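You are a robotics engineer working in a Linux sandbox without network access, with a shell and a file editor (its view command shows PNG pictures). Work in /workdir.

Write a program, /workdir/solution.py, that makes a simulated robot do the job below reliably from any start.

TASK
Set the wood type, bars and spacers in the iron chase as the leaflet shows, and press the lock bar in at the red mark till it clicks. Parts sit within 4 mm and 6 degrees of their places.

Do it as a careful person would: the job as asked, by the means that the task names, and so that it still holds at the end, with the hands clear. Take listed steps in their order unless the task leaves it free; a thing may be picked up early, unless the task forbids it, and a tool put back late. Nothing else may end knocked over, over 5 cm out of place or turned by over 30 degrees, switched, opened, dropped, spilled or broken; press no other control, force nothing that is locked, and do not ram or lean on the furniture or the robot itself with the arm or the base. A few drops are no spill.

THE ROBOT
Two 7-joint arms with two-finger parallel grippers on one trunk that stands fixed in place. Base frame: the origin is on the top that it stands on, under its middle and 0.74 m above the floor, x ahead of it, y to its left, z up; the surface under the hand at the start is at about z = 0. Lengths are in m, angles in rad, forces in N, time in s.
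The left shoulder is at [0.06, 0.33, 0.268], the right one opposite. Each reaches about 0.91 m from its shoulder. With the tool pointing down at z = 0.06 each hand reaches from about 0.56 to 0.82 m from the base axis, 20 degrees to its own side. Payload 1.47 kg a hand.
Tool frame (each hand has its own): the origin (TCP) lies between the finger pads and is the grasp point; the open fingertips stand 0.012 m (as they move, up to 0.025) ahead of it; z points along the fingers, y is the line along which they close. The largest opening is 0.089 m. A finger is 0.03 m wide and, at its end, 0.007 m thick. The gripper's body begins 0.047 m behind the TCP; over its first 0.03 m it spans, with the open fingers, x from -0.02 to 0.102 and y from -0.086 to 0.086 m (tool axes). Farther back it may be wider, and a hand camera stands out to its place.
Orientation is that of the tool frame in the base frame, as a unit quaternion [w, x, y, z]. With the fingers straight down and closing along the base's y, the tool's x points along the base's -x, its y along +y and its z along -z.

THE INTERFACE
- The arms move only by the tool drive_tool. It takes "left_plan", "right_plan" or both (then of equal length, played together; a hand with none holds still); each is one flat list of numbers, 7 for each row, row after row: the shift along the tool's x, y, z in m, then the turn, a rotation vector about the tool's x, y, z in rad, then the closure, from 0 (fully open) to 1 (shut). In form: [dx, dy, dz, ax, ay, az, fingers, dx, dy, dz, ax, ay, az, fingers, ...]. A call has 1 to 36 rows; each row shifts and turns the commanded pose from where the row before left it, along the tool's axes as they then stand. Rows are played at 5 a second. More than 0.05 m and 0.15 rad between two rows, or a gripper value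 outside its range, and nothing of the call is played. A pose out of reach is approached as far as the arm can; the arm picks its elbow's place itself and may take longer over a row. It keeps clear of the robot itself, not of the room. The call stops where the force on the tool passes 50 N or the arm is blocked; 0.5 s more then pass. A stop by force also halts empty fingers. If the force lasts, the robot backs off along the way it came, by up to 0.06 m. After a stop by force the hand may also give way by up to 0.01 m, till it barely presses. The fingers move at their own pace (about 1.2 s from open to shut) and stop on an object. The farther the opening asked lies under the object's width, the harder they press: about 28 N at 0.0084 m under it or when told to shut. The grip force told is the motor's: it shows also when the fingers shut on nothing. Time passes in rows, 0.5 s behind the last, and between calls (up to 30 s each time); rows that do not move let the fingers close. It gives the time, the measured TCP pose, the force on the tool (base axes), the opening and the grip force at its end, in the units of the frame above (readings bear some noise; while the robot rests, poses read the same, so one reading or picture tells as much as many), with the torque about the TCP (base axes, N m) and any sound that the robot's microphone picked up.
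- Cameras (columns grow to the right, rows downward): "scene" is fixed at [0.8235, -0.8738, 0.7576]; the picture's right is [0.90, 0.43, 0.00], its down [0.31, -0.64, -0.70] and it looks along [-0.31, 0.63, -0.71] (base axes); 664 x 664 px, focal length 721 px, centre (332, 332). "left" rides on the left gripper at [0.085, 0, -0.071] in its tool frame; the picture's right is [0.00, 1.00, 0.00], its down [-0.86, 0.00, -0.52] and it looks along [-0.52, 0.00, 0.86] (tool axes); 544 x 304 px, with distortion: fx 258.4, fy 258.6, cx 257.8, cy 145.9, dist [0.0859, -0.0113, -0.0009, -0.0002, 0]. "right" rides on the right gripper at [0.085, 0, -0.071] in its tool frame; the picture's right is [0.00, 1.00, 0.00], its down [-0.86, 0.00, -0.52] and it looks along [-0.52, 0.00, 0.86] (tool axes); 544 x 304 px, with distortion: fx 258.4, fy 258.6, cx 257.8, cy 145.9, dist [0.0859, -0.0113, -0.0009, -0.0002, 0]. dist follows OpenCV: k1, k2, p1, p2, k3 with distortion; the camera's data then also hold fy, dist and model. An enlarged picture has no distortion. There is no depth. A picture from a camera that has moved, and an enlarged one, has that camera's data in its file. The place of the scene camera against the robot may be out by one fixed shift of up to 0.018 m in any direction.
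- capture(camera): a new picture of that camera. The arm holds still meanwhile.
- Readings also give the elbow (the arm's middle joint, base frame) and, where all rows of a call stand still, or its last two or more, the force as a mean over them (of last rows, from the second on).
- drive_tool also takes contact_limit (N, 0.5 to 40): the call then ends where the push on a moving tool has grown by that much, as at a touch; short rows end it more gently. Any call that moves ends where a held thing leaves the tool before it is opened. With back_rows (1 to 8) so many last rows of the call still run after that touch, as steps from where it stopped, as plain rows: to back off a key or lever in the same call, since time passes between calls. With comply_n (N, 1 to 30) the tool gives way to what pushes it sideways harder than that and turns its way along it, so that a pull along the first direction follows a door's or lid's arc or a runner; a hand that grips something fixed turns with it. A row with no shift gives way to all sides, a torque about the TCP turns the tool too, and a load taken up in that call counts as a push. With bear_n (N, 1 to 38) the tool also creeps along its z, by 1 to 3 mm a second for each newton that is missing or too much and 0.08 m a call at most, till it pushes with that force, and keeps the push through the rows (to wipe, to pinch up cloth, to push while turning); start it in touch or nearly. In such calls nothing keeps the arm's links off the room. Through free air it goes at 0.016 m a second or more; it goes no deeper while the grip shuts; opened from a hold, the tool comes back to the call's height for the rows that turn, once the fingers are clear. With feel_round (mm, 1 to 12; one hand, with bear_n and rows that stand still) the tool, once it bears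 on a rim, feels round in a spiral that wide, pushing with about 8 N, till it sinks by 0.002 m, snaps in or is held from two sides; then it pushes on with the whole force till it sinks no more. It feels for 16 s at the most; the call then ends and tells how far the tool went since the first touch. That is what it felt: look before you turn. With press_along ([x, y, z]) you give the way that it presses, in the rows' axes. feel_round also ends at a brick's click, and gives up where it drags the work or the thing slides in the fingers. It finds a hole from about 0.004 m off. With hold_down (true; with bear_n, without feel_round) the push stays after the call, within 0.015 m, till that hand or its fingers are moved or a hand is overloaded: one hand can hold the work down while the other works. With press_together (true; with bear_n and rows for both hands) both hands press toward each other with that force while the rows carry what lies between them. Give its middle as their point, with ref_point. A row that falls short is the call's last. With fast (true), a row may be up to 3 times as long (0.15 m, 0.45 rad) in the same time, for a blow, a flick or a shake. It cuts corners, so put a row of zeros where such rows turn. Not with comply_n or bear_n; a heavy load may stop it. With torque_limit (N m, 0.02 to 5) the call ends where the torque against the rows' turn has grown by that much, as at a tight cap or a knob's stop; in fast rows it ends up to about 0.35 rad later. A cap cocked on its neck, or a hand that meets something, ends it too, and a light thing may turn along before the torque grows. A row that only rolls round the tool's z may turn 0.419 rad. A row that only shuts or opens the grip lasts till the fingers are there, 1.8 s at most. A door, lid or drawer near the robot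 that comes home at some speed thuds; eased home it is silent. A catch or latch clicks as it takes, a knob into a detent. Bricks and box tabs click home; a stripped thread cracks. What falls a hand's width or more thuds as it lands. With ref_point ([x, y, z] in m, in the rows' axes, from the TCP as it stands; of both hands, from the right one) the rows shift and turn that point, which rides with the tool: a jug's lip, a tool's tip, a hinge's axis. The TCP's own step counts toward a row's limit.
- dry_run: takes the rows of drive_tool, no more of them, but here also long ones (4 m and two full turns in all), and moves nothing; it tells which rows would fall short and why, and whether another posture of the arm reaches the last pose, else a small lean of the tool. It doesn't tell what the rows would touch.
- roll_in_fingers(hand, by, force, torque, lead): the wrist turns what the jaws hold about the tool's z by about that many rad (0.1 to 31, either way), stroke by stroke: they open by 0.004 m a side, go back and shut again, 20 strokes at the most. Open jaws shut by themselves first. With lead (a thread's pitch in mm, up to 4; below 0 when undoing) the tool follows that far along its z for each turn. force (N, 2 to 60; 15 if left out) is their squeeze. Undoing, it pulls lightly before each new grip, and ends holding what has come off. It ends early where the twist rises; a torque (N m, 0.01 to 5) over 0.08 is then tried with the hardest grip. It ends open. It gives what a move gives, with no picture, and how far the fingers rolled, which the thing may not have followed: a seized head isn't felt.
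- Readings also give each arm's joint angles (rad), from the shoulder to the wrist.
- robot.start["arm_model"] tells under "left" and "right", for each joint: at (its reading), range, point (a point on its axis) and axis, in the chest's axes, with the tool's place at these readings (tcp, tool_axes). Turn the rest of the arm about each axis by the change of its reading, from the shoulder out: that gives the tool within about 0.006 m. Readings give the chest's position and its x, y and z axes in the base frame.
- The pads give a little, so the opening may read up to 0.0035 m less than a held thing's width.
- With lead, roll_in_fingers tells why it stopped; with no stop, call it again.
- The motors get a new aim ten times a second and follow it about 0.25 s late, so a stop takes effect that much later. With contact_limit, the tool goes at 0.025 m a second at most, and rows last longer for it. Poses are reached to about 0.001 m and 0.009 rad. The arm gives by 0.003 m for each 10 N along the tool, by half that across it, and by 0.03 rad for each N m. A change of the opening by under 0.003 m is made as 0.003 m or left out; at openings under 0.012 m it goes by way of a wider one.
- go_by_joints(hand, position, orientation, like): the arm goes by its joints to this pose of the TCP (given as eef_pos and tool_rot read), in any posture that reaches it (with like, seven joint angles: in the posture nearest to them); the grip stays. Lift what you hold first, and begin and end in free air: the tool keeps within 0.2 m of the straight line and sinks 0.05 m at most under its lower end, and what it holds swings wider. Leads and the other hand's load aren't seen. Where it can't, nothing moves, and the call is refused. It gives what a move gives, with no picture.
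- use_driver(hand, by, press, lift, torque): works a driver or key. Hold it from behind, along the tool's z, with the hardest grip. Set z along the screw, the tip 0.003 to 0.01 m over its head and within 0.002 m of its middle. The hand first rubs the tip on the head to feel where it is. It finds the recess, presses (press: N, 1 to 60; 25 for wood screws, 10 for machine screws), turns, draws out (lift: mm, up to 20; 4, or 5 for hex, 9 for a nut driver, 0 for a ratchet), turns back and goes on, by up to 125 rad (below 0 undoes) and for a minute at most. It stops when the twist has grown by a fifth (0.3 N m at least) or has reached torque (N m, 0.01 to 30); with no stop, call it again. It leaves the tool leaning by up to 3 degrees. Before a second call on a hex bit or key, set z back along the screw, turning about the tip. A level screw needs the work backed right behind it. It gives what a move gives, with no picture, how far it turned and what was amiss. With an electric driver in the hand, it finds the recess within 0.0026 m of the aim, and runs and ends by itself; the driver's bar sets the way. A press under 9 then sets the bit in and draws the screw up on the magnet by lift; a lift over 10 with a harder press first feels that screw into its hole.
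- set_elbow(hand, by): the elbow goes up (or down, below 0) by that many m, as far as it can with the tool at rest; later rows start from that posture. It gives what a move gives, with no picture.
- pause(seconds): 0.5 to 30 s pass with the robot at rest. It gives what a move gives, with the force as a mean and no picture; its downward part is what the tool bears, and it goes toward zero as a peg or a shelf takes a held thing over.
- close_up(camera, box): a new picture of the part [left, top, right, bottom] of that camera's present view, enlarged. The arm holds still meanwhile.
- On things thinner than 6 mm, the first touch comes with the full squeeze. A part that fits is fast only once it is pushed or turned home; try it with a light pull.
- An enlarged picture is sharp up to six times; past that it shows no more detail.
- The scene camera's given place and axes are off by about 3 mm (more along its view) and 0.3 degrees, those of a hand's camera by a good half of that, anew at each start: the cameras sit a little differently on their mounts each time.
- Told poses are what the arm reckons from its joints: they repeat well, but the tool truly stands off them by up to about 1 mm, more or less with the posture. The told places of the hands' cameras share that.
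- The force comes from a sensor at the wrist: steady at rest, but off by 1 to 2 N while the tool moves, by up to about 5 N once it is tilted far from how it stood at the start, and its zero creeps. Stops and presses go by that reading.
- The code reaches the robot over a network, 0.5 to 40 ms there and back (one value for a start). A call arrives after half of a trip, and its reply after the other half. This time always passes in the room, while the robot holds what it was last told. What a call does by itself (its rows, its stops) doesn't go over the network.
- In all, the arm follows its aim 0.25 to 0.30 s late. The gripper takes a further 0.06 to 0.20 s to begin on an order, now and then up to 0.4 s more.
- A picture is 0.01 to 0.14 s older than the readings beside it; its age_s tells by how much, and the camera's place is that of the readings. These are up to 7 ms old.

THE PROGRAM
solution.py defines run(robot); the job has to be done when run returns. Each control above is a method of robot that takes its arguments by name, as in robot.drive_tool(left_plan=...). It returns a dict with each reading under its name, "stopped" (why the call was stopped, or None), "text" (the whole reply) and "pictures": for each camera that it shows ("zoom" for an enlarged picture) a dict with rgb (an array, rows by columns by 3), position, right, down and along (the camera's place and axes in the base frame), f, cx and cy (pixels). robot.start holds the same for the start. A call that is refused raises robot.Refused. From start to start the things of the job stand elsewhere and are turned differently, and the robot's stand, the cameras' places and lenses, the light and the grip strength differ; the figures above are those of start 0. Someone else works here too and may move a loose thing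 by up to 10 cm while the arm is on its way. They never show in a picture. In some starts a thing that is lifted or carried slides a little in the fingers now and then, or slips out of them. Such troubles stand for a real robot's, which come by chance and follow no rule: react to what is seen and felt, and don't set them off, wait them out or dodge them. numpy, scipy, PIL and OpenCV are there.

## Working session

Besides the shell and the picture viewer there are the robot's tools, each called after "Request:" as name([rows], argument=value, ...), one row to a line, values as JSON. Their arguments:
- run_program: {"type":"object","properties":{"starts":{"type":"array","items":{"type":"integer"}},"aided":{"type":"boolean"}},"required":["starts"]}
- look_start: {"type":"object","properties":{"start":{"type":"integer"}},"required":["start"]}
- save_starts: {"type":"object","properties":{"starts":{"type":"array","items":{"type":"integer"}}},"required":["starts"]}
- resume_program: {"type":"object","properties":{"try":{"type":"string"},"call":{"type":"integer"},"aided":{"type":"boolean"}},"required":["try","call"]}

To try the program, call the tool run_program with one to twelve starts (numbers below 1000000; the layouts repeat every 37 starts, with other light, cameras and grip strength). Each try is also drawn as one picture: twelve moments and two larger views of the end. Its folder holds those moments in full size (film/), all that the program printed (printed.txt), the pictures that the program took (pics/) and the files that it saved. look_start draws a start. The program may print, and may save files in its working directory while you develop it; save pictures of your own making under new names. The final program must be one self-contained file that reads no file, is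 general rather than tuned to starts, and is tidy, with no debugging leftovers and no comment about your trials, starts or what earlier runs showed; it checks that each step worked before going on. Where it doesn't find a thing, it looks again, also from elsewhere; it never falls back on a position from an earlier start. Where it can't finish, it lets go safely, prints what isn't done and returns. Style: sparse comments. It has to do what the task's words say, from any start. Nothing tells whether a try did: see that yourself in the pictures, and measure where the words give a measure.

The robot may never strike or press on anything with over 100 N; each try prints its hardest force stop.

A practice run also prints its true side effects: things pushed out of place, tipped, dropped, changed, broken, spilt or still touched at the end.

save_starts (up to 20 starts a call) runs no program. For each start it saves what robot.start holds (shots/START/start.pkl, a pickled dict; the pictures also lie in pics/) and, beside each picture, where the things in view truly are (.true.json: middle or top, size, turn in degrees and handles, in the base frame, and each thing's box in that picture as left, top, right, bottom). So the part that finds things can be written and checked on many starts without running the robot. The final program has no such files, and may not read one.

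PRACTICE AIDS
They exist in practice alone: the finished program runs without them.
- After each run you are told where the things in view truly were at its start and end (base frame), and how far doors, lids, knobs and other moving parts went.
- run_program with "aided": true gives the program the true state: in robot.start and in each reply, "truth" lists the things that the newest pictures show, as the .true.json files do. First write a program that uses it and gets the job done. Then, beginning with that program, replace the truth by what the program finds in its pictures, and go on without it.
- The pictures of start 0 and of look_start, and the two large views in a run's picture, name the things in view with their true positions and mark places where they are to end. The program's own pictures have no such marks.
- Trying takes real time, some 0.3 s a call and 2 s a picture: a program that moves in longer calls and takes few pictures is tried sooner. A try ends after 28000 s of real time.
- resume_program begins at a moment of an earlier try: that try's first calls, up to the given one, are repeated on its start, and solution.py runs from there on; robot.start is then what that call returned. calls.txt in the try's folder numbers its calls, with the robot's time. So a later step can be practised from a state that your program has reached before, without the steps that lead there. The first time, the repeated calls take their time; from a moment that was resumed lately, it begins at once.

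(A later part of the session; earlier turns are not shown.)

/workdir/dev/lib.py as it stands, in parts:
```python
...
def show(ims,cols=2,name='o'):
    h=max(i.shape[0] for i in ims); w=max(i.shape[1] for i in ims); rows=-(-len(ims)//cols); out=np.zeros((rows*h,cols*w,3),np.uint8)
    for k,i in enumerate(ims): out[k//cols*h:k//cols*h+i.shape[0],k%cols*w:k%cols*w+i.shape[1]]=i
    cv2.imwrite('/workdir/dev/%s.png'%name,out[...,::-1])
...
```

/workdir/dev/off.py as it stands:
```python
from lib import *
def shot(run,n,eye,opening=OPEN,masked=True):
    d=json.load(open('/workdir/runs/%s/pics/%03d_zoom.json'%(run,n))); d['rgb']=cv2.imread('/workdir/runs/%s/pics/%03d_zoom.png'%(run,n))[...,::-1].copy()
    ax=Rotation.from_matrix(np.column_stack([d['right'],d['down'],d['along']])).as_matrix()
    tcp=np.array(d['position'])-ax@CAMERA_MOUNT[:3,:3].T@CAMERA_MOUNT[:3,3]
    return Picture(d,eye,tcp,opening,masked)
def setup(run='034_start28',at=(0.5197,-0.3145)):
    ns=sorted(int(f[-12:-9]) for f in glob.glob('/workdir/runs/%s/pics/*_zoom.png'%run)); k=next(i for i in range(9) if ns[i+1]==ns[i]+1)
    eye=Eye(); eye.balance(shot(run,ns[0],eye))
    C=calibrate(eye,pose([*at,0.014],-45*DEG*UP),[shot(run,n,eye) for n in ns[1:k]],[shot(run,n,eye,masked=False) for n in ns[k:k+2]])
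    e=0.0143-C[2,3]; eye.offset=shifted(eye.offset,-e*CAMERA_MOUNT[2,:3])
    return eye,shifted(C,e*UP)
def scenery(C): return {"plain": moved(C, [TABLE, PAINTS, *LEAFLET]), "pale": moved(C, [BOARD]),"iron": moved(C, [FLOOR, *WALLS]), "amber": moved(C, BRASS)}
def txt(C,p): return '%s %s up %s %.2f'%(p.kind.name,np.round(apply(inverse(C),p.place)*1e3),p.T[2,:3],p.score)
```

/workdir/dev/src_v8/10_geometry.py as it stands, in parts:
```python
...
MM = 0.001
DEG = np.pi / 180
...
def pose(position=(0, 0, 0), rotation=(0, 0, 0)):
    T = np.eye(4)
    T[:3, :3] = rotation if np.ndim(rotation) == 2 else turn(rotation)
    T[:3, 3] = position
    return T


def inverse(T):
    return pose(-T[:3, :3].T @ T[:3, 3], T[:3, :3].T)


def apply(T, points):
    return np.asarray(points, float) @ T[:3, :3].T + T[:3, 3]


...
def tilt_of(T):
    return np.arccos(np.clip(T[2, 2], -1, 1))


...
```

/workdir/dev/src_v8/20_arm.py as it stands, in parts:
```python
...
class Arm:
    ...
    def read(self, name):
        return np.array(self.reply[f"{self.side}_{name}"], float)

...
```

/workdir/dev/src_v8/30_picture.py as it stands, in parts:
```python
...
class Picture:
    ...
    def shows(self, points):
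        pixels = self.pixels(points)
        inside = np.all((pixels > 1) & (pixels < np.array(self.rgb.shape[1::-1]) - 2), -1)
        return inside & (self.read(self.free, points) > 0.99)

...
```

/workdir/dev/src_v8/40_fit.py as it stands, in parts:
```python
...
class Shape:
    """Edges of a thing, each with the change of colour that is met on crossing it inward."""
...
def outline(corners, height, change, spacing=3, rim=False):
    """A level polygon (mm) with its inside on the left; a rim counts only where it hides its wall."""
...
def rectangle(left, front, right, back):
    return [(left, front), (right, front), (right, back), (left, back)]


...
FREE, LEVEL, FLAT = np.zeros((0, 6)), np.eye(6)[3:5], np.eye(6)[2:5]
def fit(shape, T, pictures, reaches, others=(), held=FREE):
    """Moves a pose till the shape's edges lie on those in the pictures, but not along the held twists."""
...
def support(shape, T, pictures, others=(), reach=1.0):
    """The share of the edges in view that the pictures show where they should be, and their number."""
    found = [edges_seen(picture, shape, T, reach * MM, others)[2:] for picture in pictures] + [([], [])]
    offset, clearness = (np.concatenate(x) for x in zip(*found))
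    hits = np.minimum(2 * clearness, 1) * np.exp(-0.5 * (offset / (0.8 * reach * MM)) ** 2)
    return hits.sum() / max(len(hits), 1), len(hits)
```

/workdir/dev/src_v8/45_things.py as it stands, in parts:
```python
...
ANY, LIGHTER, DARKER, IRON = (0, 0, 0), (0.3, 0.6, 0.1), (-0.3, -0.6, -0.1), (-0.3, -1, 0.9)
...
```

View /workdir/dev/o2.png

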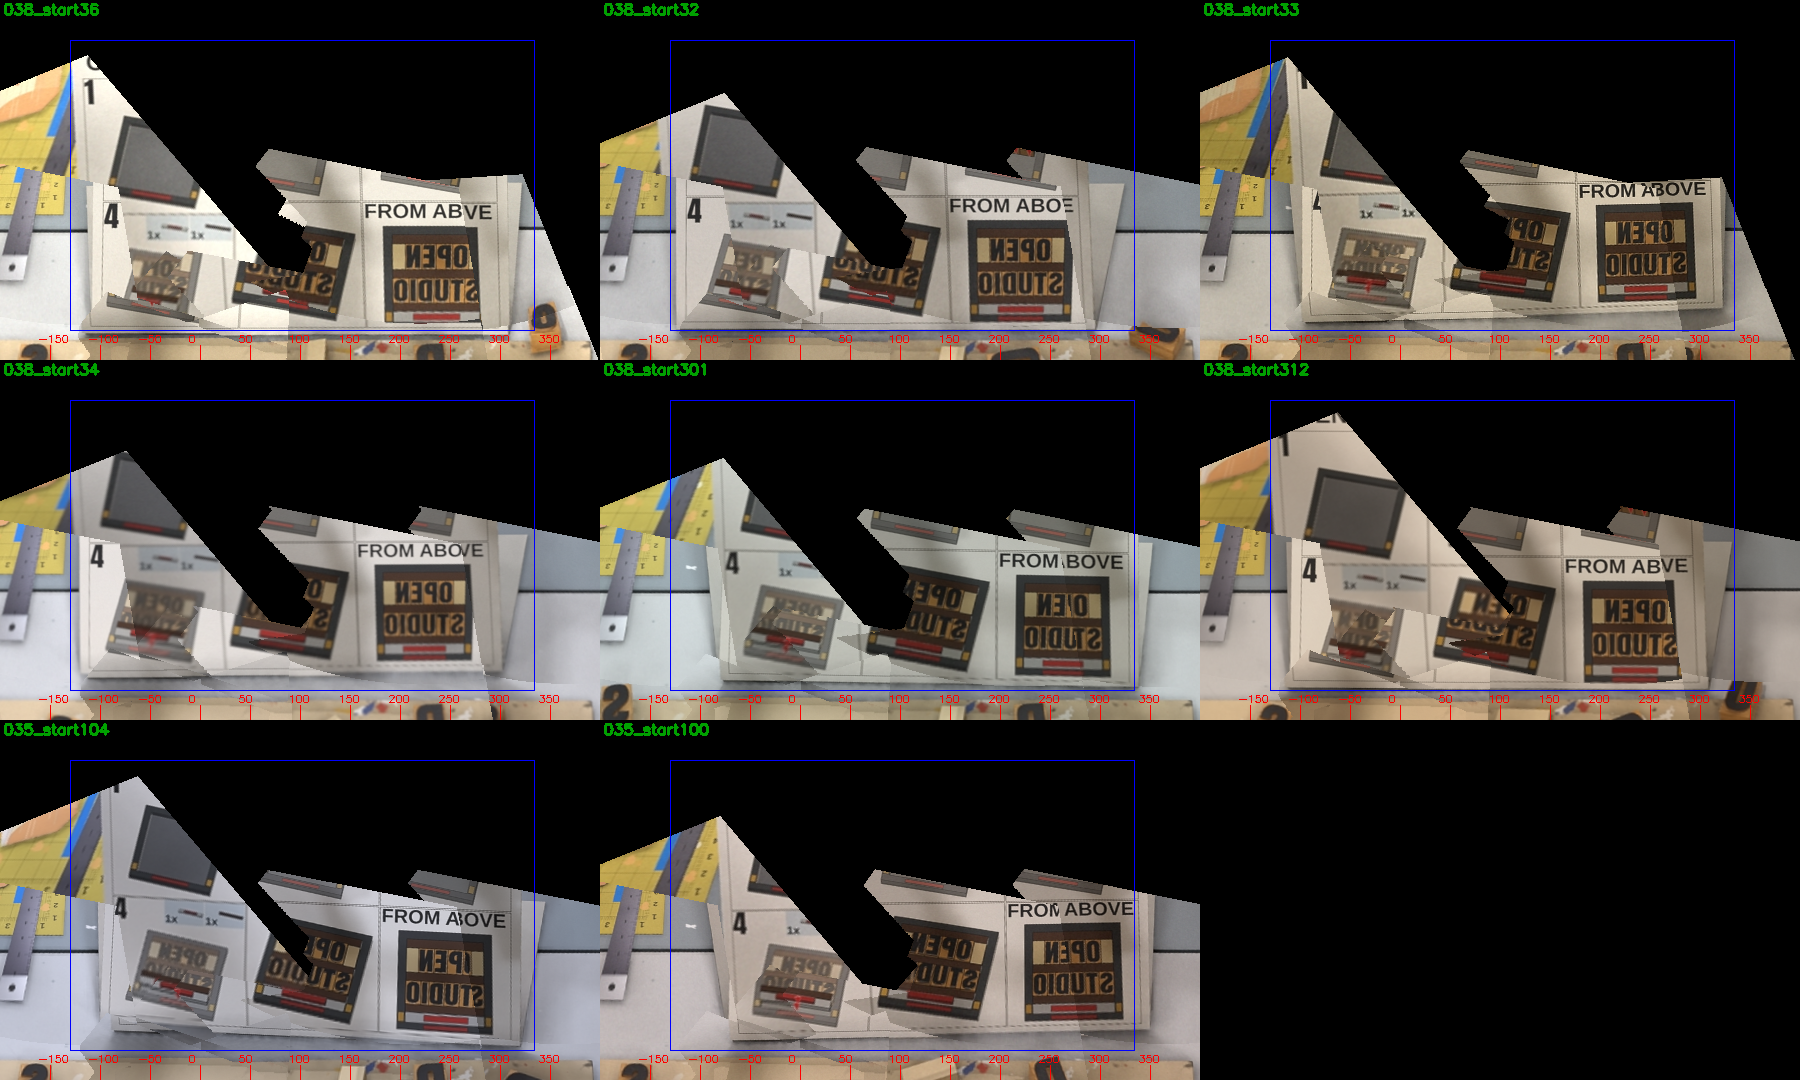

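```bash
cd /workdir/dev; cat > o7.py <<'EOF'
from off import *
runs=[('038_start36',(0.5197,-0.385)),('038_start32',(0.5197,-0.3145)),('038_start33',(0.5197,-0.385)),('038_start34',(0.5197,-0.3145)),('038_start301',(0.5197,-0.3145)),('038_start312',(0.4843,-0.35)),('035_start104',(0.4843,-0.35)),('035_start100',(0.5197,-0.3145))]
ims=[]
def panel(w,h): return Shape([],outline(rectangle(-w/2,-h/2,w/2,h/2),0,DARKER))
for run,at in runs:
    eye,C=setup(run,at)
    ns=sorted(int(f[-12:-9]) for f in glob.glob('/workdir/runs/%s/pics/*_zoom.png'%run)); P=[shot(run,n,eye) for n in ns if n<(50 if run!='038_start36' else 600) and n+1 not in ns and n-1 not in ns]
    P=[p for p in P if np.allclose(p.rgb.shape[:2],P[0].rgb.shape[:2])]
    G=[C@pose([x*MM,0.178,-0.014],[53*DEG,0,0])@pose([0,0.065,0]) for x in range(215,290,10)]
    Q=[p for p in P if p.shows(apply(G[3],panel(96,102).points)).mean()>0.4][:8]
    S=panel(96,102); T=max((fit(S,T,Q,(9,6,4,3,2,1.5),held=LEVEL) for T in G),key=lambda T:support(S,T,Q,reach=1.5)[0])
    best=max(((support(S,U,Q,reach=.7)[0],w,h,U) for w in (93,94.5,96,97.5) for h in (99,100.5,102,103.5) for S in [panel(w,h)] for U in [fit(S,T,Q,(3,2,1.5,1,1))]),key=lambda x:x[0])
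    T=best[3]; L=inverse(C)@T; print(run,len(Q),'%.2f'%best[0],best[1:3],L[:3,3]*1e3,'slope %.1f yaw %.1f'%(tilt_of(L)/DEG,np.arctan2(L[1,0],L[0,0])/DEG))
    if run not in ('038_start36','035_start104'): continue
    X,Y=np.meshgrid(np.arange(-390,110,.6),np.arange(250,-90,-.6)); pts=apply(T,np.dstack([X,Y,0*X]).reshape(-1,3)*MM).reshape(*X.shape,3)
    out=np.zeros((*X.shape,3),np.uint8); best=np.zeros(X.shape)
    for p in P:
        ray=p.origin-pts; q=p.shows(pts)*np.maximum(ray@T[:3,2],0)/np.sum(ray**2,2); m=q>best; out[m]=p.read(p.rgb,pts)[m]; best[m]=q[m]
    px=lambda x,y:(int((x+390)/.6),int((250-y)/.6))
    cv2.rectangle(out,px(-350,-65),px(70,230),(0,0,255),1); ims.append(out)
show(ims,2,'o3')
EOF
OMP_NUM_THREADS=1 python3 o7.py
```

```text
038_start36 8 0.74 (97.5, 103.5) [234.52 201.08  63.34] slope 58.6 yaw 0.2
038_start32 3 0.53 (93, 100.5) [213.88 213.87  42.65] slope 56.3 yaw -0.0
038_start33 2 0.93 (97.5, 103.5) [245.33 214.37  47.96] slope 59.6 yaw 1.7
038_start34 3 0.92 (96, 103.5) [224.09 213.75  47.82] slope 60.5 yaw 0.8
038_start301 3 0.65 (93, 99) [261.52 225.94  14.81] slope 59.5 yaw -2.1
038_start312 3 0.42 (94.5, 100.5) [228.01 219.21  29.49] slope 52.9 yaw -0.3
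035_start104 3 0.97 (97.5, 103.5) [246.21 204.62  47.32] slope 59.8 yaw -3.1
035_start100 3 0.92 (97.5, 103.5) [272.48 214.95  47.09] slope 59.3 yaw 1.4
```

```bash
cd /workdir; wc -l src/*.py solution.py; md5sum solution.py; cat src/60_bench.py
```

```text
   143 src/10_geometry.py
   177 src/20_arm.py
    88 src/30_picture.py
   132 src/40_fit.py
    91 src/45_things.py
   262 src/50_find.py
   127 src/55_hunt.py
   252 src/60_bench.py
   104 src/70_grips.py
   592 src/80_job.py
  1968 solution.py
  3936 total
207e332d73a90885d5c54685ccf871c1  solution.py

# ---------------------------------------------------------------- the workplace

# What stands round the chase, in the frame that the chase has at first.
TABLE = box([-900, -900, -60], [900, 900, -14])
BOARD = box([-390, -122, -14], [390, 152, -5])
LEAFLET = moved(pose([0, 0.168, -0.014], [-37 * DEG, 0, 0]), [box([-130, 0, 0], [334, 150, 290])])
PAINTS = box([-900, 290, -14], [900, 900, 220])
ROOM = [TABLE, BOARD, PAINTS, *LEAFLET]
OVER_LOOSE_PARTS = box([-900, -900, -14], [900, 900, 19])
FLOOR, OVER_CHASE = box([-75, -81, -5], [75, 81, 0]), box([-85, -91, 0], [85, 91, 80])

STAGES = [(x, y) for y in (-0.185, -0.245) for x in (0.15, 0.05, 0.25, -0.05)]
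SIGHT = CAMERA_MOUNT[:3, :3] @ unit(np.array([0, -0.12, 1]))


def corners_of(boxes, grow=0.0):
    return np.vstack([apply(T, CORNERS * (half + grow)) for T, half in boxes])


class Bench:
    """Moves the hand about, takes its pictures and keeps what they tell of the things on the table."""

    def __init__(self, robot):
        self.robot, self.arm, self.eye = robot, Arm(robot, "right"), Eye()
        self.lens = robot.start["pictures"]["right"]
        self.room, self.chase, self.loose, self.set, self.held = None, None, [], {}, None
        self.misses, self.surveyed = [], False

    @property
    def fixed(self):
        return [] if self.room is None else moved(self.room, ROOM) + moved(self.chase, [FLOOR, *WALLS])

    @property
    def scenery(self):
        """The fixed solids by what they are made of."""
        return {"plain": moved(self.room, [TABLE, PAINTS, *LEAFLET]), "pale": moved(self.room, [BOARD]),
                "iron": moved(self.chase, [FLOOR, *WALLS]), "amber": moved(self.chase, BRASS)}

    def solids(self, but=None):
        return self.fixed + solids_of(part for part in [*self.loose, *self.set.values()] if part is not but)

    def near_chase(self, point, margin):
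        return np.all(np.abs(apply(inverse(self.chase), point)[:2]) < CHASE_BODY[1][:2] + margin)

    def in_chase(self, part):
        return clearance(part.solids, moved(self.chase, [OVER_CHASE])) < 0

    def on_forme(self, part):
        """Whether a loose part lies on set ones."""
        return any(part.place[2] > other.place[2] + 8 * MM and clearance(part.solids, other.solids) < 4 * MM
                   for other in self.set.values())

    def travel(self, goal, exact=True):
        """Takes the hand over all that may lie about, no higher than it must, to a pose in free air."""
        arm = self.arm
        solids = self.solids() + ([] if self.room is None else moved(self.room, [OVER_LOOSE_PARTS]))
        body = hand_boxes(max(arm.opening, arm.asked)) + (self.held.solids if self.held else [])
        for rise in (0, 0.01, 0.02, 0.035, 0.06, 0.1, 0.15, 0.22):
            top = max(arm.aim[2, 3], goal[2, 3]) + rise
            up, over = (shifted(T, (top - T[2, 3]) * UP) for T in (arm.aim, goal))
            if all(clearance(moved(T, body), solids) > 5 * MM for T in arm.way(up, over, 0.015, True)):
                break
        rising = arm.way(arm.aim, up, 0.03) + [up] if top > arm.aim[2, 3] + MM else []
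        sinking = [over] + arm.way(over, goal, 0.03) if top > goal[2, 3] + MM else []
        if arm.play(rising + arm.way(up, over, 0.03, True) + sinking + [goal]):
            raise Trouble(f"a move was cut short ({arm.reply['stopped']})")
        if exact:
            arm.arrive(goal)

    def shoot(self, points=None, masked=True):
        """An enlarged picture that holds the points, or the whole view."""
        lens = self.lens
        size = np.array(lens["rgb"].shape[1::-1])
        low, high = np.zeros(2), size
        if points is not None:
            seen = apply(inverse(self.arm.measured @ CAMERA_MOUNT @ self.eye.offset), points)
            rays = seen[:, :2] / np.maximum(seen[:, 2:], 0.01)
            bulge = 1 + lens["dist"][0] * np.minimum(np.sum(rays ** 2, 1, keepdims=True), 1.5)
            pixels = [lens["cx"], lens["cy"]] + lens["f"] * rays * bulge
            low, high = np.clip(pixels.min(0), 0, size - 50), np.clip(pixels.max(0), 50, size)
        reply = self.robot.close_up(camera="right", box=[int(x) for x in (*low, *high)])
        return Picture(reply["pictures"]["zoom"], self.eye, self.arm.measured[:3, 3], self.arm.opening, masked)

    def viewpoints(self, target, distance, heading, lean=0.0, sides=(0,)):
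        """Tool poses, turned and leaning as near to the wish as may be, from which the camera sees the target."""
        solids = self.solids()
        options = product(np.arange(-180, 180, 20) * DEG, np.array([0, 15, 30, 42, -15, -30]) * DEG)
        for spin, tilt in sorted(options, key=lambda x: abs(x[0]) + 5 * abs(x[1] - lean)):
            R = pointing_down(heading + spin, tilt)
            eye = target - distance * R @ SIGHT
            poses = [pose(eye + R @ (side * distance * Y_AXIS - CAMERA_MOUNT[:3, 3]), R) for side in sides]
            if all(self.arm.posture(T) is not None and clearance(moved(T, hand_boxes(OPEN)), solids) > 0.02
                   for T in poses):
                return poses
        return []

    def views(self, poses, points=None):
        pictures = []
        self.arm.asked = OPEN
        for T in sorted(poses, key=lambda T: apart(T, self.arm.aim)[0]):
            self.travel(T, exact=False)
            if T[2, 3] > 0.12 and not pictures:
                self.arm.straighten()
            pictures.append(self.shoot(points))
        return pictures

    def two_views(self, target, distance, heading, lean, points=None):
        return self.views(self.viewpoints(target, distance, heading, lean, (0.27, -0.27)), points)

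    def nearer(self, heading):
        """The heading or its opposite, whichever is nearer to the tool's."""
        return heading + np.pi * (abs(wrap(heading - heading_of(self.arm.aim))) > np.pi / 2)

    def spot_chase(self):
        for x, y in ((0.47, 0.0), (0.42, 0.2), (0.42, -0.2), (0.3, 0.0)) * 2:
            middle = np.r_[self.arm.shoulder[:2] + (x, y), 0.027]
            for picture in self.views(self.viewpoints(middle, 0.5, self.arm.azimuth(middle), 15 * DEG)):
                self.eye.balance(picture)
                ground = Ground(picture, middle, 0.5, lambda points: True, 2.5 * CELL)
                layers = [ground.layer("iron"), ground.layer("red")]
                for _, _, top in ground.search(["chase"], 5, layers, ground.layer("iron", 0.06) > 0.12, 0.65):
                    yield shifted(top, -RIM * UP)

    def find_chase(self):
        """Finds the chase, and learns from it and from the fingertips how the camera sits."""
        for guess in self.spot_chase():
            self.room = self.chase = guess
            of_chase, heading = [], heading_of(guess)
            for spin, distance in ((0, 0.24), (0, 0.16), (90, 0.3), (180, 0.24), (-75, 0.32)):
                poses = self.viewpoints(apply(guess, RIM * UP), distance, heading + spin * DEG)
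                of_chase += self.views(poses, corners_of(moved(guess, [CHASE_BODY]), 12 * MM))
            for T in self.viewpoints(apply(guess, [0, -0.25, 0]), 0.22, heading - 90 * DEG):
                self.travel(T)
            tips = [apply(self.arm.measured, [0, side * OPEN / 2, tip_ahead(OPEN)]) for side in (-1, 1)]
            of_fingers = [self.shoot(tip + CORNERS * 20 * MM, masked=False) for tip in tips]
            self.room = self.chase = calibrate(self.eye, guess, of_chase, of_fingers)
            if support(CHASE, self.chase, of_chase)[0] > 0.55 and self.feel_floor():
                return
            self.room, self.eye.offset = None, np.eye(4)
        raise Trouble("the chase was not found")

    def feel_floor(self):
        """Touches the floor of the empty chase, and corrects its height and the camera's by that."""
        arm = self.arm
        arm.fingers(0)
        touch = pose(self.chase[:3, 3] + tip_ahead(0) * UP, pointing_down(heading_of(self.chase)))
        self.travel(shifted(touch, 0.025 * UP))
        felt = (not arm.creep(shifted(touch, 4 * MM * UP))) and arm.creep(shifted(touch, -4 * MM * UP), 0.7 * MM, 3.0)
        error = arm.measured[2, 3] - touch[2, 3]
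        arm.line(shifted(touch, 0.03 * UP))
        if felt:
            self.room = self.chase = shifted(self.chase, error * UP)
            self.eye.offset = shifted(self.eye.offset, -error * CAMERA_MOUNT[2, :3])
        return felt

    def move_chase(self, T):
        for part in self.set.values():
            part.T = T @ inverse(self.chase) @ part.T
        self.chase = T

    def shows_chase(self, pictures, T, others=()):
        return support(CHASE, T, pictures, solids_of(self.set.values()) + list(others), 1.5)[0] > 0.45

    def follow_chase(self, pictures):
        """Fits the chase anew; tells whether it is where it was thought to be, or nearly."""
        T = fit(CHASE, self.chase, pictures, (2, 1.5, 1, 0.8, 0.6), solids_of(self.set.values()), FLAT)
        found = self.shows_chase(pictures, T)
        if found:
            self.move_chase(T)
        return found

    def view_chase(self, margin=5 * MM):
        return self.two_views(apply(self.chase, RIM * UP), 0.22, self.nearer(heading_of(self.chase)), 30 * DEG,
                              corners_of(moved(self.chase, [CHASE_BODY]), margin))

    def find_chase_again(self):
        for guess in self.spot_chase():
            self.move_chase(shifted(guess, (self.room[2, 3] - guess[2, 3]) * UP))
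            pictures = self.view_chase(15 * MM)
            self.move_chase(fit(CHASE_OUTSIDE, self.chase, pictures, (12, 9, 6, 5, 4, 3, 2), held=FLAT))
            if self.follow_chase(pictures):
                return pictures
        raise Trouble("the chase was not found again")

    def wanting(self, least):
        """How many of each kind are neither set nor seen this well."""
        have = [*self.set.values(), *(part for part in self.loose if part.score >= least)]
        return Counter(slot.kind for slot in SLOTS) - Counter(part.kind for part in have)

    def needed(self, part):
        """Whether the forme has room for a loose part besides those of its kind that are seen better."""
        return part.kind in self.wanting(part.score + 1e-9)

    def misses_at(self, place):
        return sum(np.linalg.norm(place - miss) < 0.015 for miss in self.misses)

    def note(self, part, sure):
        """Takes a part that was seen into the list of loose ones."""
        rivals = [other for other in self.loose if clearance(part.solids, other.solids) < -4 * MM]
        misled = part.score < 0.8 and self.misses_at(part.place) > 1
        if not misled and (sure or not rivals):
            self.loose = [other for other in self.loose if other not in rivals] + [part]

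    def look(self, target, headings, distance=0.22, lean=15 * DEG, expected=None):
        """Looks at a place from several sides and renews what is known of the loose parts at its height."""
        pictures = [picture for heading in headings for picture in self.two_views(target, distance, heading, lean)]
        middle = np.r_[target[:2], max(self.chase[2, 3] + 15 * MM, target[2] + 8 * MM)]

        def in_view(part):
            corners = corners_of(part.solids)
            return (pictures and corners[:, 2].max() > middle[2] - 15 * MM
                    and all(picture.shows(corners).mean() > 0.7 for picture in pictures))

        def wanted(points):
            return (apply(inverse(self.room), points)[..., 1] < 0.18) & (np.abs(points - middle).max(-1) < distance)

        def echo(part):
            """A set bar may seem to be another one, nearer to the camera."""
            ray = unit(part.place - pictures[0].origin)
            ways = [other.place - part.place for other in self.set.values() if other.kind is part.kind]
            return part.kind.long and any(np.linalg.norm(np.cross(way, ray)) < 0.012 for way in ways)

        self.loose = [part for part in self.loose if not in_view(part)]
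        fixed = self.fixed + solids_of(self.set.values())
        for part in find_parts(pictures, middle, distance, fixed, wanted):
            if not echo(part):
                self.note(part, in_view(part))
        if expected and pictures and expected.kind in self.wanting(0.62):
            part = settle(expected.kind, expected.T, pictures, self.solids())
            part = resting(part, pictures[0], pictures, fixed, self.solids())
            if part and part.score > 0.62:
                self.note(part, False)
        for kind in [kind for kind in self.wanting(0.62) if self.surveyed and not kind.long][:2]:
            known = [*self.set.values(), *(part for part in self.loose if part.score >= 0.62 and self.needed(part))]
            if part := hunt(kind, pictures, self.scenery, known, wanted):
                self.note(part, all(clearance(part.solids, other.solids) > -4 * MM for other in known))
        self.loose = [part for part in self.loose
                      if self.needed(part) or part.score > 0.7 and part.kind.name != "spacer"]
        return pictures

    def look_round(self, place, spin=0.0):
        self.look(place, [self.nearer(heading_of(self.room) + spin)], 0.29)

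    def look_closely(self, part):
        """Looks at a loose part anew; at one that has tumbled or was missed before, from four sides."""
        heading, lean, misses = self.nearer(heading_of(part.T)), 15 * DEG, self.misses_at(part.place)
        if part.kind.letter and abs(part.T[2, 2]) < 0.7:
            heading, lean = np.arctan2(part.T[1, 2], part.T[0, 2]), -15 * DEG
        spins = [0] if part.flat and not part.toppled and not misses else [45 * misses - 90, 45 * misses]
        self.loose.remove(part)
        return self.look(part.place, heading + np.array(spins) * DEG, lean=lean, expected=part)
```

```bash
cd /workdir; cat dev/o7.py; echo ------; cat dev/off.py; echo -----; cat dev/hook.py; echo ----; cat dev/build.py
```

```text
from off import *
runs=[('038_start36',(0.5197,-0.385)),('038_start32',(0.5197,-0.3145)),('038_start33',(0.5197,-0.385)),('038_start34',(0.5197,-0.3145)),('038_start301',(0.5197,-0.3145)),('038_start312',(0.4843,-0.35)),('035_start104',(0.4843,-0.35)),('035_start100',(0.5197,-0.3145))]
ims=[]
def panel(w,h): return Shape([],outline(rectangle(-w/2,-h/2,w/2,h/2),0,DARKER))
for run,at in runs:
    eye,C=setup(run,at)
    ns=sorted(int(f[-12:-9]) for f in glob.glob('/workdir/runs/%s/pics/*_zoom.png'%run)); P=[shot(run,n,eye) for n in ns if n<(50 if run!='038_start36' else 600) and n+1 not in ns and n-1 not in ns]
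    P=[p for p in P if np.allclose(p.rgb.shape[:2],P[0].rgb.shape[:2])]
    G=[C@pose([x*MM,0.178,-0.014],[53*DEG,0,0])@pose([0,0.065,0]) for x in range(215,290,10)]
    Q=[p for p in P if p.shows(apply(G[3],panel(96,102).points)).mean()>0.4][:8]
    S=panel(96,102); T=max((fit(S,T,Q,(9,6,4,3,2,1.5),held=LEVEL) for T in G),key=lambda T:support(S,T,Q,reach=1.5)[0])
    best=max(((support(S,U,Q,reach=.7)[0],w,h,U) for w in (93,94.5,96,97.5) for h in (99,100.5,102,103.5) for S in [panel(w,h)] for U in [fit(S,T,Q,(3,2,1.5,1,1))]),key=lambda x:x[0])
    T=best[3]; L=inverse(C)@T; print(run,len(Q),'%.2f'%best[0],best[1:3],L[:3,3]*1e3,'slope %.1f yaw %.1f'%(tilt_of(L)/DEG,np.arctan2(L[1,0],L[0,0])/DEG))
    if run not in ('038_start36','035_start104'): continue
    X,Y=np.meshgrid(np.arange(-390,110,.6),np.arange(250,-90,-.6)); pts=apply(T,np.dstack([X,Y,0*X]).reshape(-1,3)*MM).reshape(*X.shape,3)
    out=np.zeros((*X.shape,3),np.uint8); best=np.zeros(X.shape)
    for p in P:
        ray=p.origin-pts; q=p.shows(pts)*np.maximum(ray@T[:3,2],0)/np.sum(ray**2,2); m=q>best; out[m]=p.read(p.rgb,pts)[m]; best[m]=q[m]
    px=lambda x,y:(int((x+390)/.6),int((250-y)/.6))
    cv2.rectangle(out,px(-350,-65),px(70,230),(0,0,255),1); ims.append(out)
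show(ims,2,'o3')
------
from lib import *
def shot(run,n,eye,opening=OPEN,masked=True):
    d=json.load(open('/workdir/runs/%s/pics/%03d_zoom.json'%(run,n))); d['rgb']=cv2.imread('/workdir/runs/%s/pics/%03d_zoom.png'%(run,n))[...,::-1].copy()
    ax=Rotation.from_matrix(np.column_stack([d['right'],d['down'],d['along']])).as_matrix()
    tcp=np.array(d['position'])-ax@CAMERA_MOUNT[:3,:3].T@CAMERA_MOUNT[:3,3]
    return Picture(d,eye,tcp,opening,masked)
def setup(run='034_start28',at=(0.5197,-0.3145)):
    ns=sorted(int(f[-12:-9]) for f in glob.glob('/workdir/runs/%s/pics/*_zoom.png'%run)); k=next(i for i in range(9) if ns[i+1]==ns[i]+1)
    eye=Eye(); eye.balance(shot(run,ns[0],eye))
    C=calibrate(eye,pose([*at,0.014],-45*DEG*UP),[shot(run,n,eye) for n in ns[1:k]],[shot(run,n,eye,masked=False) for n in ns[k:k+2]])
    e=0.0143-C[2,3]; eye.offset=shifted(eye.offset,-e*CAMERA_MOUNT[2,:3])
    return eye,shifted(C,e*UP)
def scenery(C): return {"plain": moved(C, [TABLE, PAINTS, *LEAFLET]), "pale": moved(C, [BOARD]),"iron": moved(C, [FLOOR, *WALLS]), "amber": moved(C, BRASS)}
def txt(C,p): return '%s %s up %s %.2f'%(p.kind.name,np.round(apply(inverse(C),p.place)*1e3),p.T[2,:3],p.score)
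-----


# ================= dev hook
import pickle, traceback, time, base64
np.set_printoptions(precision=1, suppress=True, linewidth=220)
LOG = open('log.txt', 'w'); REC = []; JOB = [None]; STATES = {}; LOOKS = []
def log(*a): print(*a, file=LOG, flush=True)
class Spy:
    def __init__(s, robot): s.r = robot; s.start = robot.start; s.Refused = robot.Refused; s.n = 0; s.truth = None
    def __getattr__(s, name):
        def call(**k):
            try: r = getattr(s.r, name)(**k)
            except s.Refused as e: log('      REFUSED', name, str(e)[:200]); s.n += 1; REC.append((name, k, {})); raise
            s.n += 1
            REC.append((name, k, r))
            if name == 'close_up': s.truth = r.get('truth')
            else:
                extra = ' '.join('%s=%s' % (x[:4], v) for x, v in k.items() if 'plan' not in x and x not in ('position', 'orientation', 'like', 'hand'))
                snd = [l for l in r['text'].split('\n') if 'heard' in l.lower()]
                if r.get('stopped') or snd or name != 'drive_tool' or 'bear_n' in k: log('      #%d' % s.n, name[:5], extra, (r.get('stopped') or '').split(';')[0].replace('(right hand): the force on the tool changed by as much as was asked', 'touch').replace('stopped in ', ''), snd or '', r.get('right_contact_force'))
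            return r
        return call
def rel(T, C):
    L = inverse(C) @ T
    return '%s %s' % (L[:3, 3] * 1e3, turn_of(L) / DEG)
def wrapm(cls, name, after=None, before=None):
    f = getattr(cls, name)
    def g(self, *a, **k):
        if before: before(self, *a, **k)
        try: r = f(self, *a, **k)
        except Trouble as e:
            if not getattr(e, 'seen', 0): log('   #%d %s TROUBLE %s' % (JOB[0].robot.n, name, e))
            e.seen = 1; raise
        except Exception as e:
            if not getattr(e, 'seen', 0): log(traceback.format_exc()[-600:] if not isinstance(e, Hopeless) else 'HOPELESS %s' % e, 'Trace')
            e.seen = 1; raise
        if after: after(self, r, *a, **k)
        return r
    setattr(cls, name, g)
def N(): return '#%d' % JOB[0].robot.n
def parts_text(b, parts): return ' '.join('%s(%.0f,%.0f,%.0f t%.0f %.2f)' % (p.kind.name, *(apply(inverse(b.room), p.place) * 1e3), tilt_of(p.T) / DEG, p.score) for p in parts)
def true_of(part):
    T = [t for t in JOB[0].robot.truth or [] if t['name'].endswith({'lock': 'lock bar', 'bar': 'furniture bar', 'block': ''}.get(part.kind.name, ' ' + part.kind.name.lower()))]
    if not T: return ''
    t = min(T, key=lambda t: np.linalg.norm(t['centre'] - part.place))
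    return 'TRUE-EST %s yaw %.0f tilt %s' % (JOB[0].bench.chase[:3, :3].T @ (t['centre'] - part.place) * 1e3, wrap(2 * (t['yaw'] * DEG - heading_of(part.T))) / 2 / DEG, t.get('tilt'))
def a_chase(b, r): log(N(), 'chase', b.chase[:3, 3] * 1e3, '%.2f' % (heading_of(b.chase) / DEG), 'eye', b.eye.offset[:3, 3] * 1e3, turn_of(b.eye.offset) / DEG)
wrapm(Bench, 'find_chase', a_chase); wrapm(Bench, 'find_chase_again', a_chase)
def a_look(b, pics, target, headings, distance=0.22, lean=0, expected=None):
    LOOKS.append(dict(n=JOB[0].robot.n, count=len(pics), target=target, distance=distance, chase=b.chase, room=b.room, set=[(SLOTS.index(s), p.T) for s, p in b.set.items()]))
wrapm(Bench, 'look', a_look)
wrapm(Bench, 'look_round', lambda b, r, place, spin=0: log(N(), 'round', apply(inverse(b.room), place) * 1e3, len(b.loose), parts_text(b, b.loose) if JOB[0].tries else ''))
def a_follow(b, r, P):
    sc = support(CHASE, b.chase, P, solids_of(b.set.values()))
    if not r or sc[0] < 0.7 or apart(b.chase, b.room)[0] > 1.5 * MM: log('  ', N(), 'follow', r, rel(b.chase, b.room), '%.2f %d' % sc)
wrapm(Bench, 'follow_chase', a_follow)
_hunt = hunt
def hunt(kind, *a):
    t = time.time(); r = _hunt(kind, *a)
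    if r: log('  ', N(), 'hunt', kind.name, '%.1fs' % (time.time() - t), parts_text(JOB[0].bench, [r]), true_of(r))
    return r
wrapm(Job, 'put_down', lambda j, r, stage: log('  ', N(), 'staged', rel(stage, j.bench.room)))
wrapm(Job, 'work', before=lambda j: log(N(), 'survey', len(j.bench.loose), parts_text(j.bench, j.bench.loose)))
wrapm(Job, 'seek', lambda j, r, slot: log(N(), 't=%.0f' % j.arm.reply['clock'], 'SLOT', SLOTS.index(slot), parts_text(j.bench, [r[0]]), 'loose', len(j.bench.loose), true_of(r[0])))
def a_pick(j, r, part, grip, opening, pics): log('  ', N(), 'picked', part.kind.name, 'open %.0f width %.1f read %.1f' % (opening * 1e3, grip.width * 1e3, j.arm.opening * 1e3), 'lean %.0f' % (180 - tilt_of(j.arm.aim) / DEG), true_of(part)); j.hold0 = j.bench.held.T.copy()
wrapm(Job, 'pick', a_pick)
def a_held(j, p):
    h = j.bench.held
    log('  ', N(), 'held', rel(h.T, j.hold0), '%.2f' % h.score, true_of(Part(h.kind, p.tool @ j.hold0)))
wrapm(Job, 'see_held', a_held)
wrapm(Job, 'touch_top', lambda j, r, part: log('  ', N(), 'touched', part.kind.name, r if r is None else '%.1f' % (r * 1e3), true_of(part)))
wrapm(Job, 'dislodge', lambda j, r, part: log('  ', N(), 'dragged', parts_text(j.bench, [part])))
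wrapm(Bench, 'feel_floor', lambda b, r: log(N(), 'floor', r))
wrapm(Job, 'release', lambda j, r: log('  ', N(), 'released', rel(r.T, j.bench.chase @ (next(s for s in SLOTS if s not in j.bench.set).T if j.bench.near_chase(r.place, 0) else np.eye(4)))))
wrapm(Job, 'push', lambda j, r, slot, toward, beyond=0: log('  ', N(), 'pushed' if r else 'nopush', SLOTS.index(slot), ['back', 'left', 'front', 'right'][int(round(toward / np.pi * 2))], j.error(slot, j.bench.set[slot].T)[:2] * 1e3, 'opening %.0f' % (j.arm.opening * 1e3)))
def a_inspect(j, r):
    b = j.bench; L = list(b.set.items()); full = len(L) == 16 or len(L) != j.before
    E = {s: j.error(s, p.T) for s, p in L}
    log('  ', N(), 'inspect %d/%d' % (len(L), j.before), ' '.join('%s(%.1f,%.1f,%.1f|%.2f)' % (p.kind.name[:2], *(E[s][:2] * 1e3), E[s][3] / DEG, p.score) for s, p in L if full or s is L[-1][0] or p.score < .65 or np.hypot(*E[s][:2]) > 2.5 * MM or abs(E[s][3]) > 2.5 * DEG), true_of(L[-1][1]) if L else '', ('STRAY ' + parts_text(b, b.loose[len(L) - j.before:])) if len(L) != j.before else '')
wrapm(Job, 'inspect', a_inspect, lambda j: setattr(j, 'before', len(j.bench.set)))
def kkey(k): return k.name if k.name != 'block' else 'block' + BLOCKS[k].name
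ALLK = {**KINDS, **{'block'+n:KINDS[n] for n in 'OEI'}}
def save(j):
    b = j.bench
    STATES[j.robot.n] = dict(chase=b.chase, room=b.room, loose=[(kkey(p.kind), p.T, p.score) for p in b.loose], set=[(SLOTS.index(s), p.T) for s, p in b.set.items()], eye=(b.eye.offset, b.eye.white), aim=j.arm.aim, asked=j.arm.asked)
wrapm(Job, 'step', before=save)
for _n in ('lower', 'put_down', 'move_aside', 'press', 'fill', 'leave'): wrapm(Job, _n)
wrapm(Job, 'recover', lambda j, r: log(N(), 'recovered'))
_init = Job.__init__
def _i(self, robot):
    JOB[0] = self; _init(self, robot)
    if RESUME:
        s, b = RESUME['state'], self.bench
        b.chase, b.room = s['chase'], s.get('room', s['chase']); b.eye.offset, b.eye.white = s['eye']; self.arm.aim, self.arm.asked = s['aim'], s['asked']
        b.loose = [Part(ALLK[n], T, sc) for n, T, sc in s['loose']]; b.set = {SLOTS[i]: Part(SLOTS[i].kind, T) for i, T in s['set']}
        b.surveyed = True; self.park_other_hand = b.find_chase = lambda: None
        def work():
            del b.look_round
            if 'meddle' in globals(): meddle(self)
            Job.work(self)
        b.look_round = lambda *a: None; self.work = work
Job.__init__ = _i
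_run = run
def run(robot):
    spy = Spy(robot); t = time.time()
    if RESUME: spy.start = {**RESUME['start'], **RESUME['reply']}; spy.n = RESUME['n']
    first = spy.n
    try: _run(spy)
    except Exception: log(traceback.format_exc()); print(traceback.format_exc()[-300:])
    finally:
        log('real %.0f s' % (time.time() - t))
        pickle.dump(dict(start=spy.start, rec=REC, first=first, states=STATES, looks=LOOKS), open('rec.pkl', 'wb'))
----
#!/usr/bin/env python3
"""build.py [final | chaos DROPS OUTS SEED | RUN CALL [meddle.py]]"""
import sys,glob,pickle,base64,py_compile
s=''.join(open(f).read() for f in sorted(glob.glob('/workdir/src/*.py')))
a=sys.argv[1:]
if a[:1]!=['final']:
    s+=open('/workdir/dev/hook.py').read()
    if a[:1]==['chaos']: s+='RESUME = None\nDROPS, OUTS, SEED = %s\n'%', '.join(a[1:4])+open('/workdir/dev/chaos.py').read()
    elif a:
        run=sorted(glob.glob('/workdir/runs/%s*'%a[0]))[-1]; n=int(a[1]); D=pickle.load(open(run+'/rec.pkl','rb'))
        if isinstance(D,tuple): D=dict(start=D[0],rec=D[1],first=0,states={n:pickle.load(open(run+'/state_%03d.pkl'%n,'rb'))})
        if n not in D['states']: print(list(D['states'])); sys.exit(1)
        start=dict(D['start']); start['pictures']={'right':{k:(v[...,:1]*0 if k=='rgb' else v) for k,v in start['pictures']['right'].items()}}; start.pop('truth',None)
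        moves=[r for _,_,r in D['rec'][:n-D['first']] if 'right_eef_pos' in r]
        reply={k:v for k,v in (moves[-1] if moves else {}).items() if k not in ('pictures','truth','arm_model')}
        import zlib
        blob=base64.b64encode(zlib.compress(pickle.dumps(dict(start=start,reply=reply,n=n,state=D['states'][n])))).decode()
        s+='import zlib\nRESUME = pickle.loads(zlib.decompress(base64.b64decode(%r)))\n'%blob
        if a[2:]: s+=open(a[2]).read()
    else: s+='RESUME = None\n'
open('/workdir/solution.py','w').write(s); py_compile.compile('/workdir/solution.py',doraise=True); print(s.count('\n'),'lines')
```

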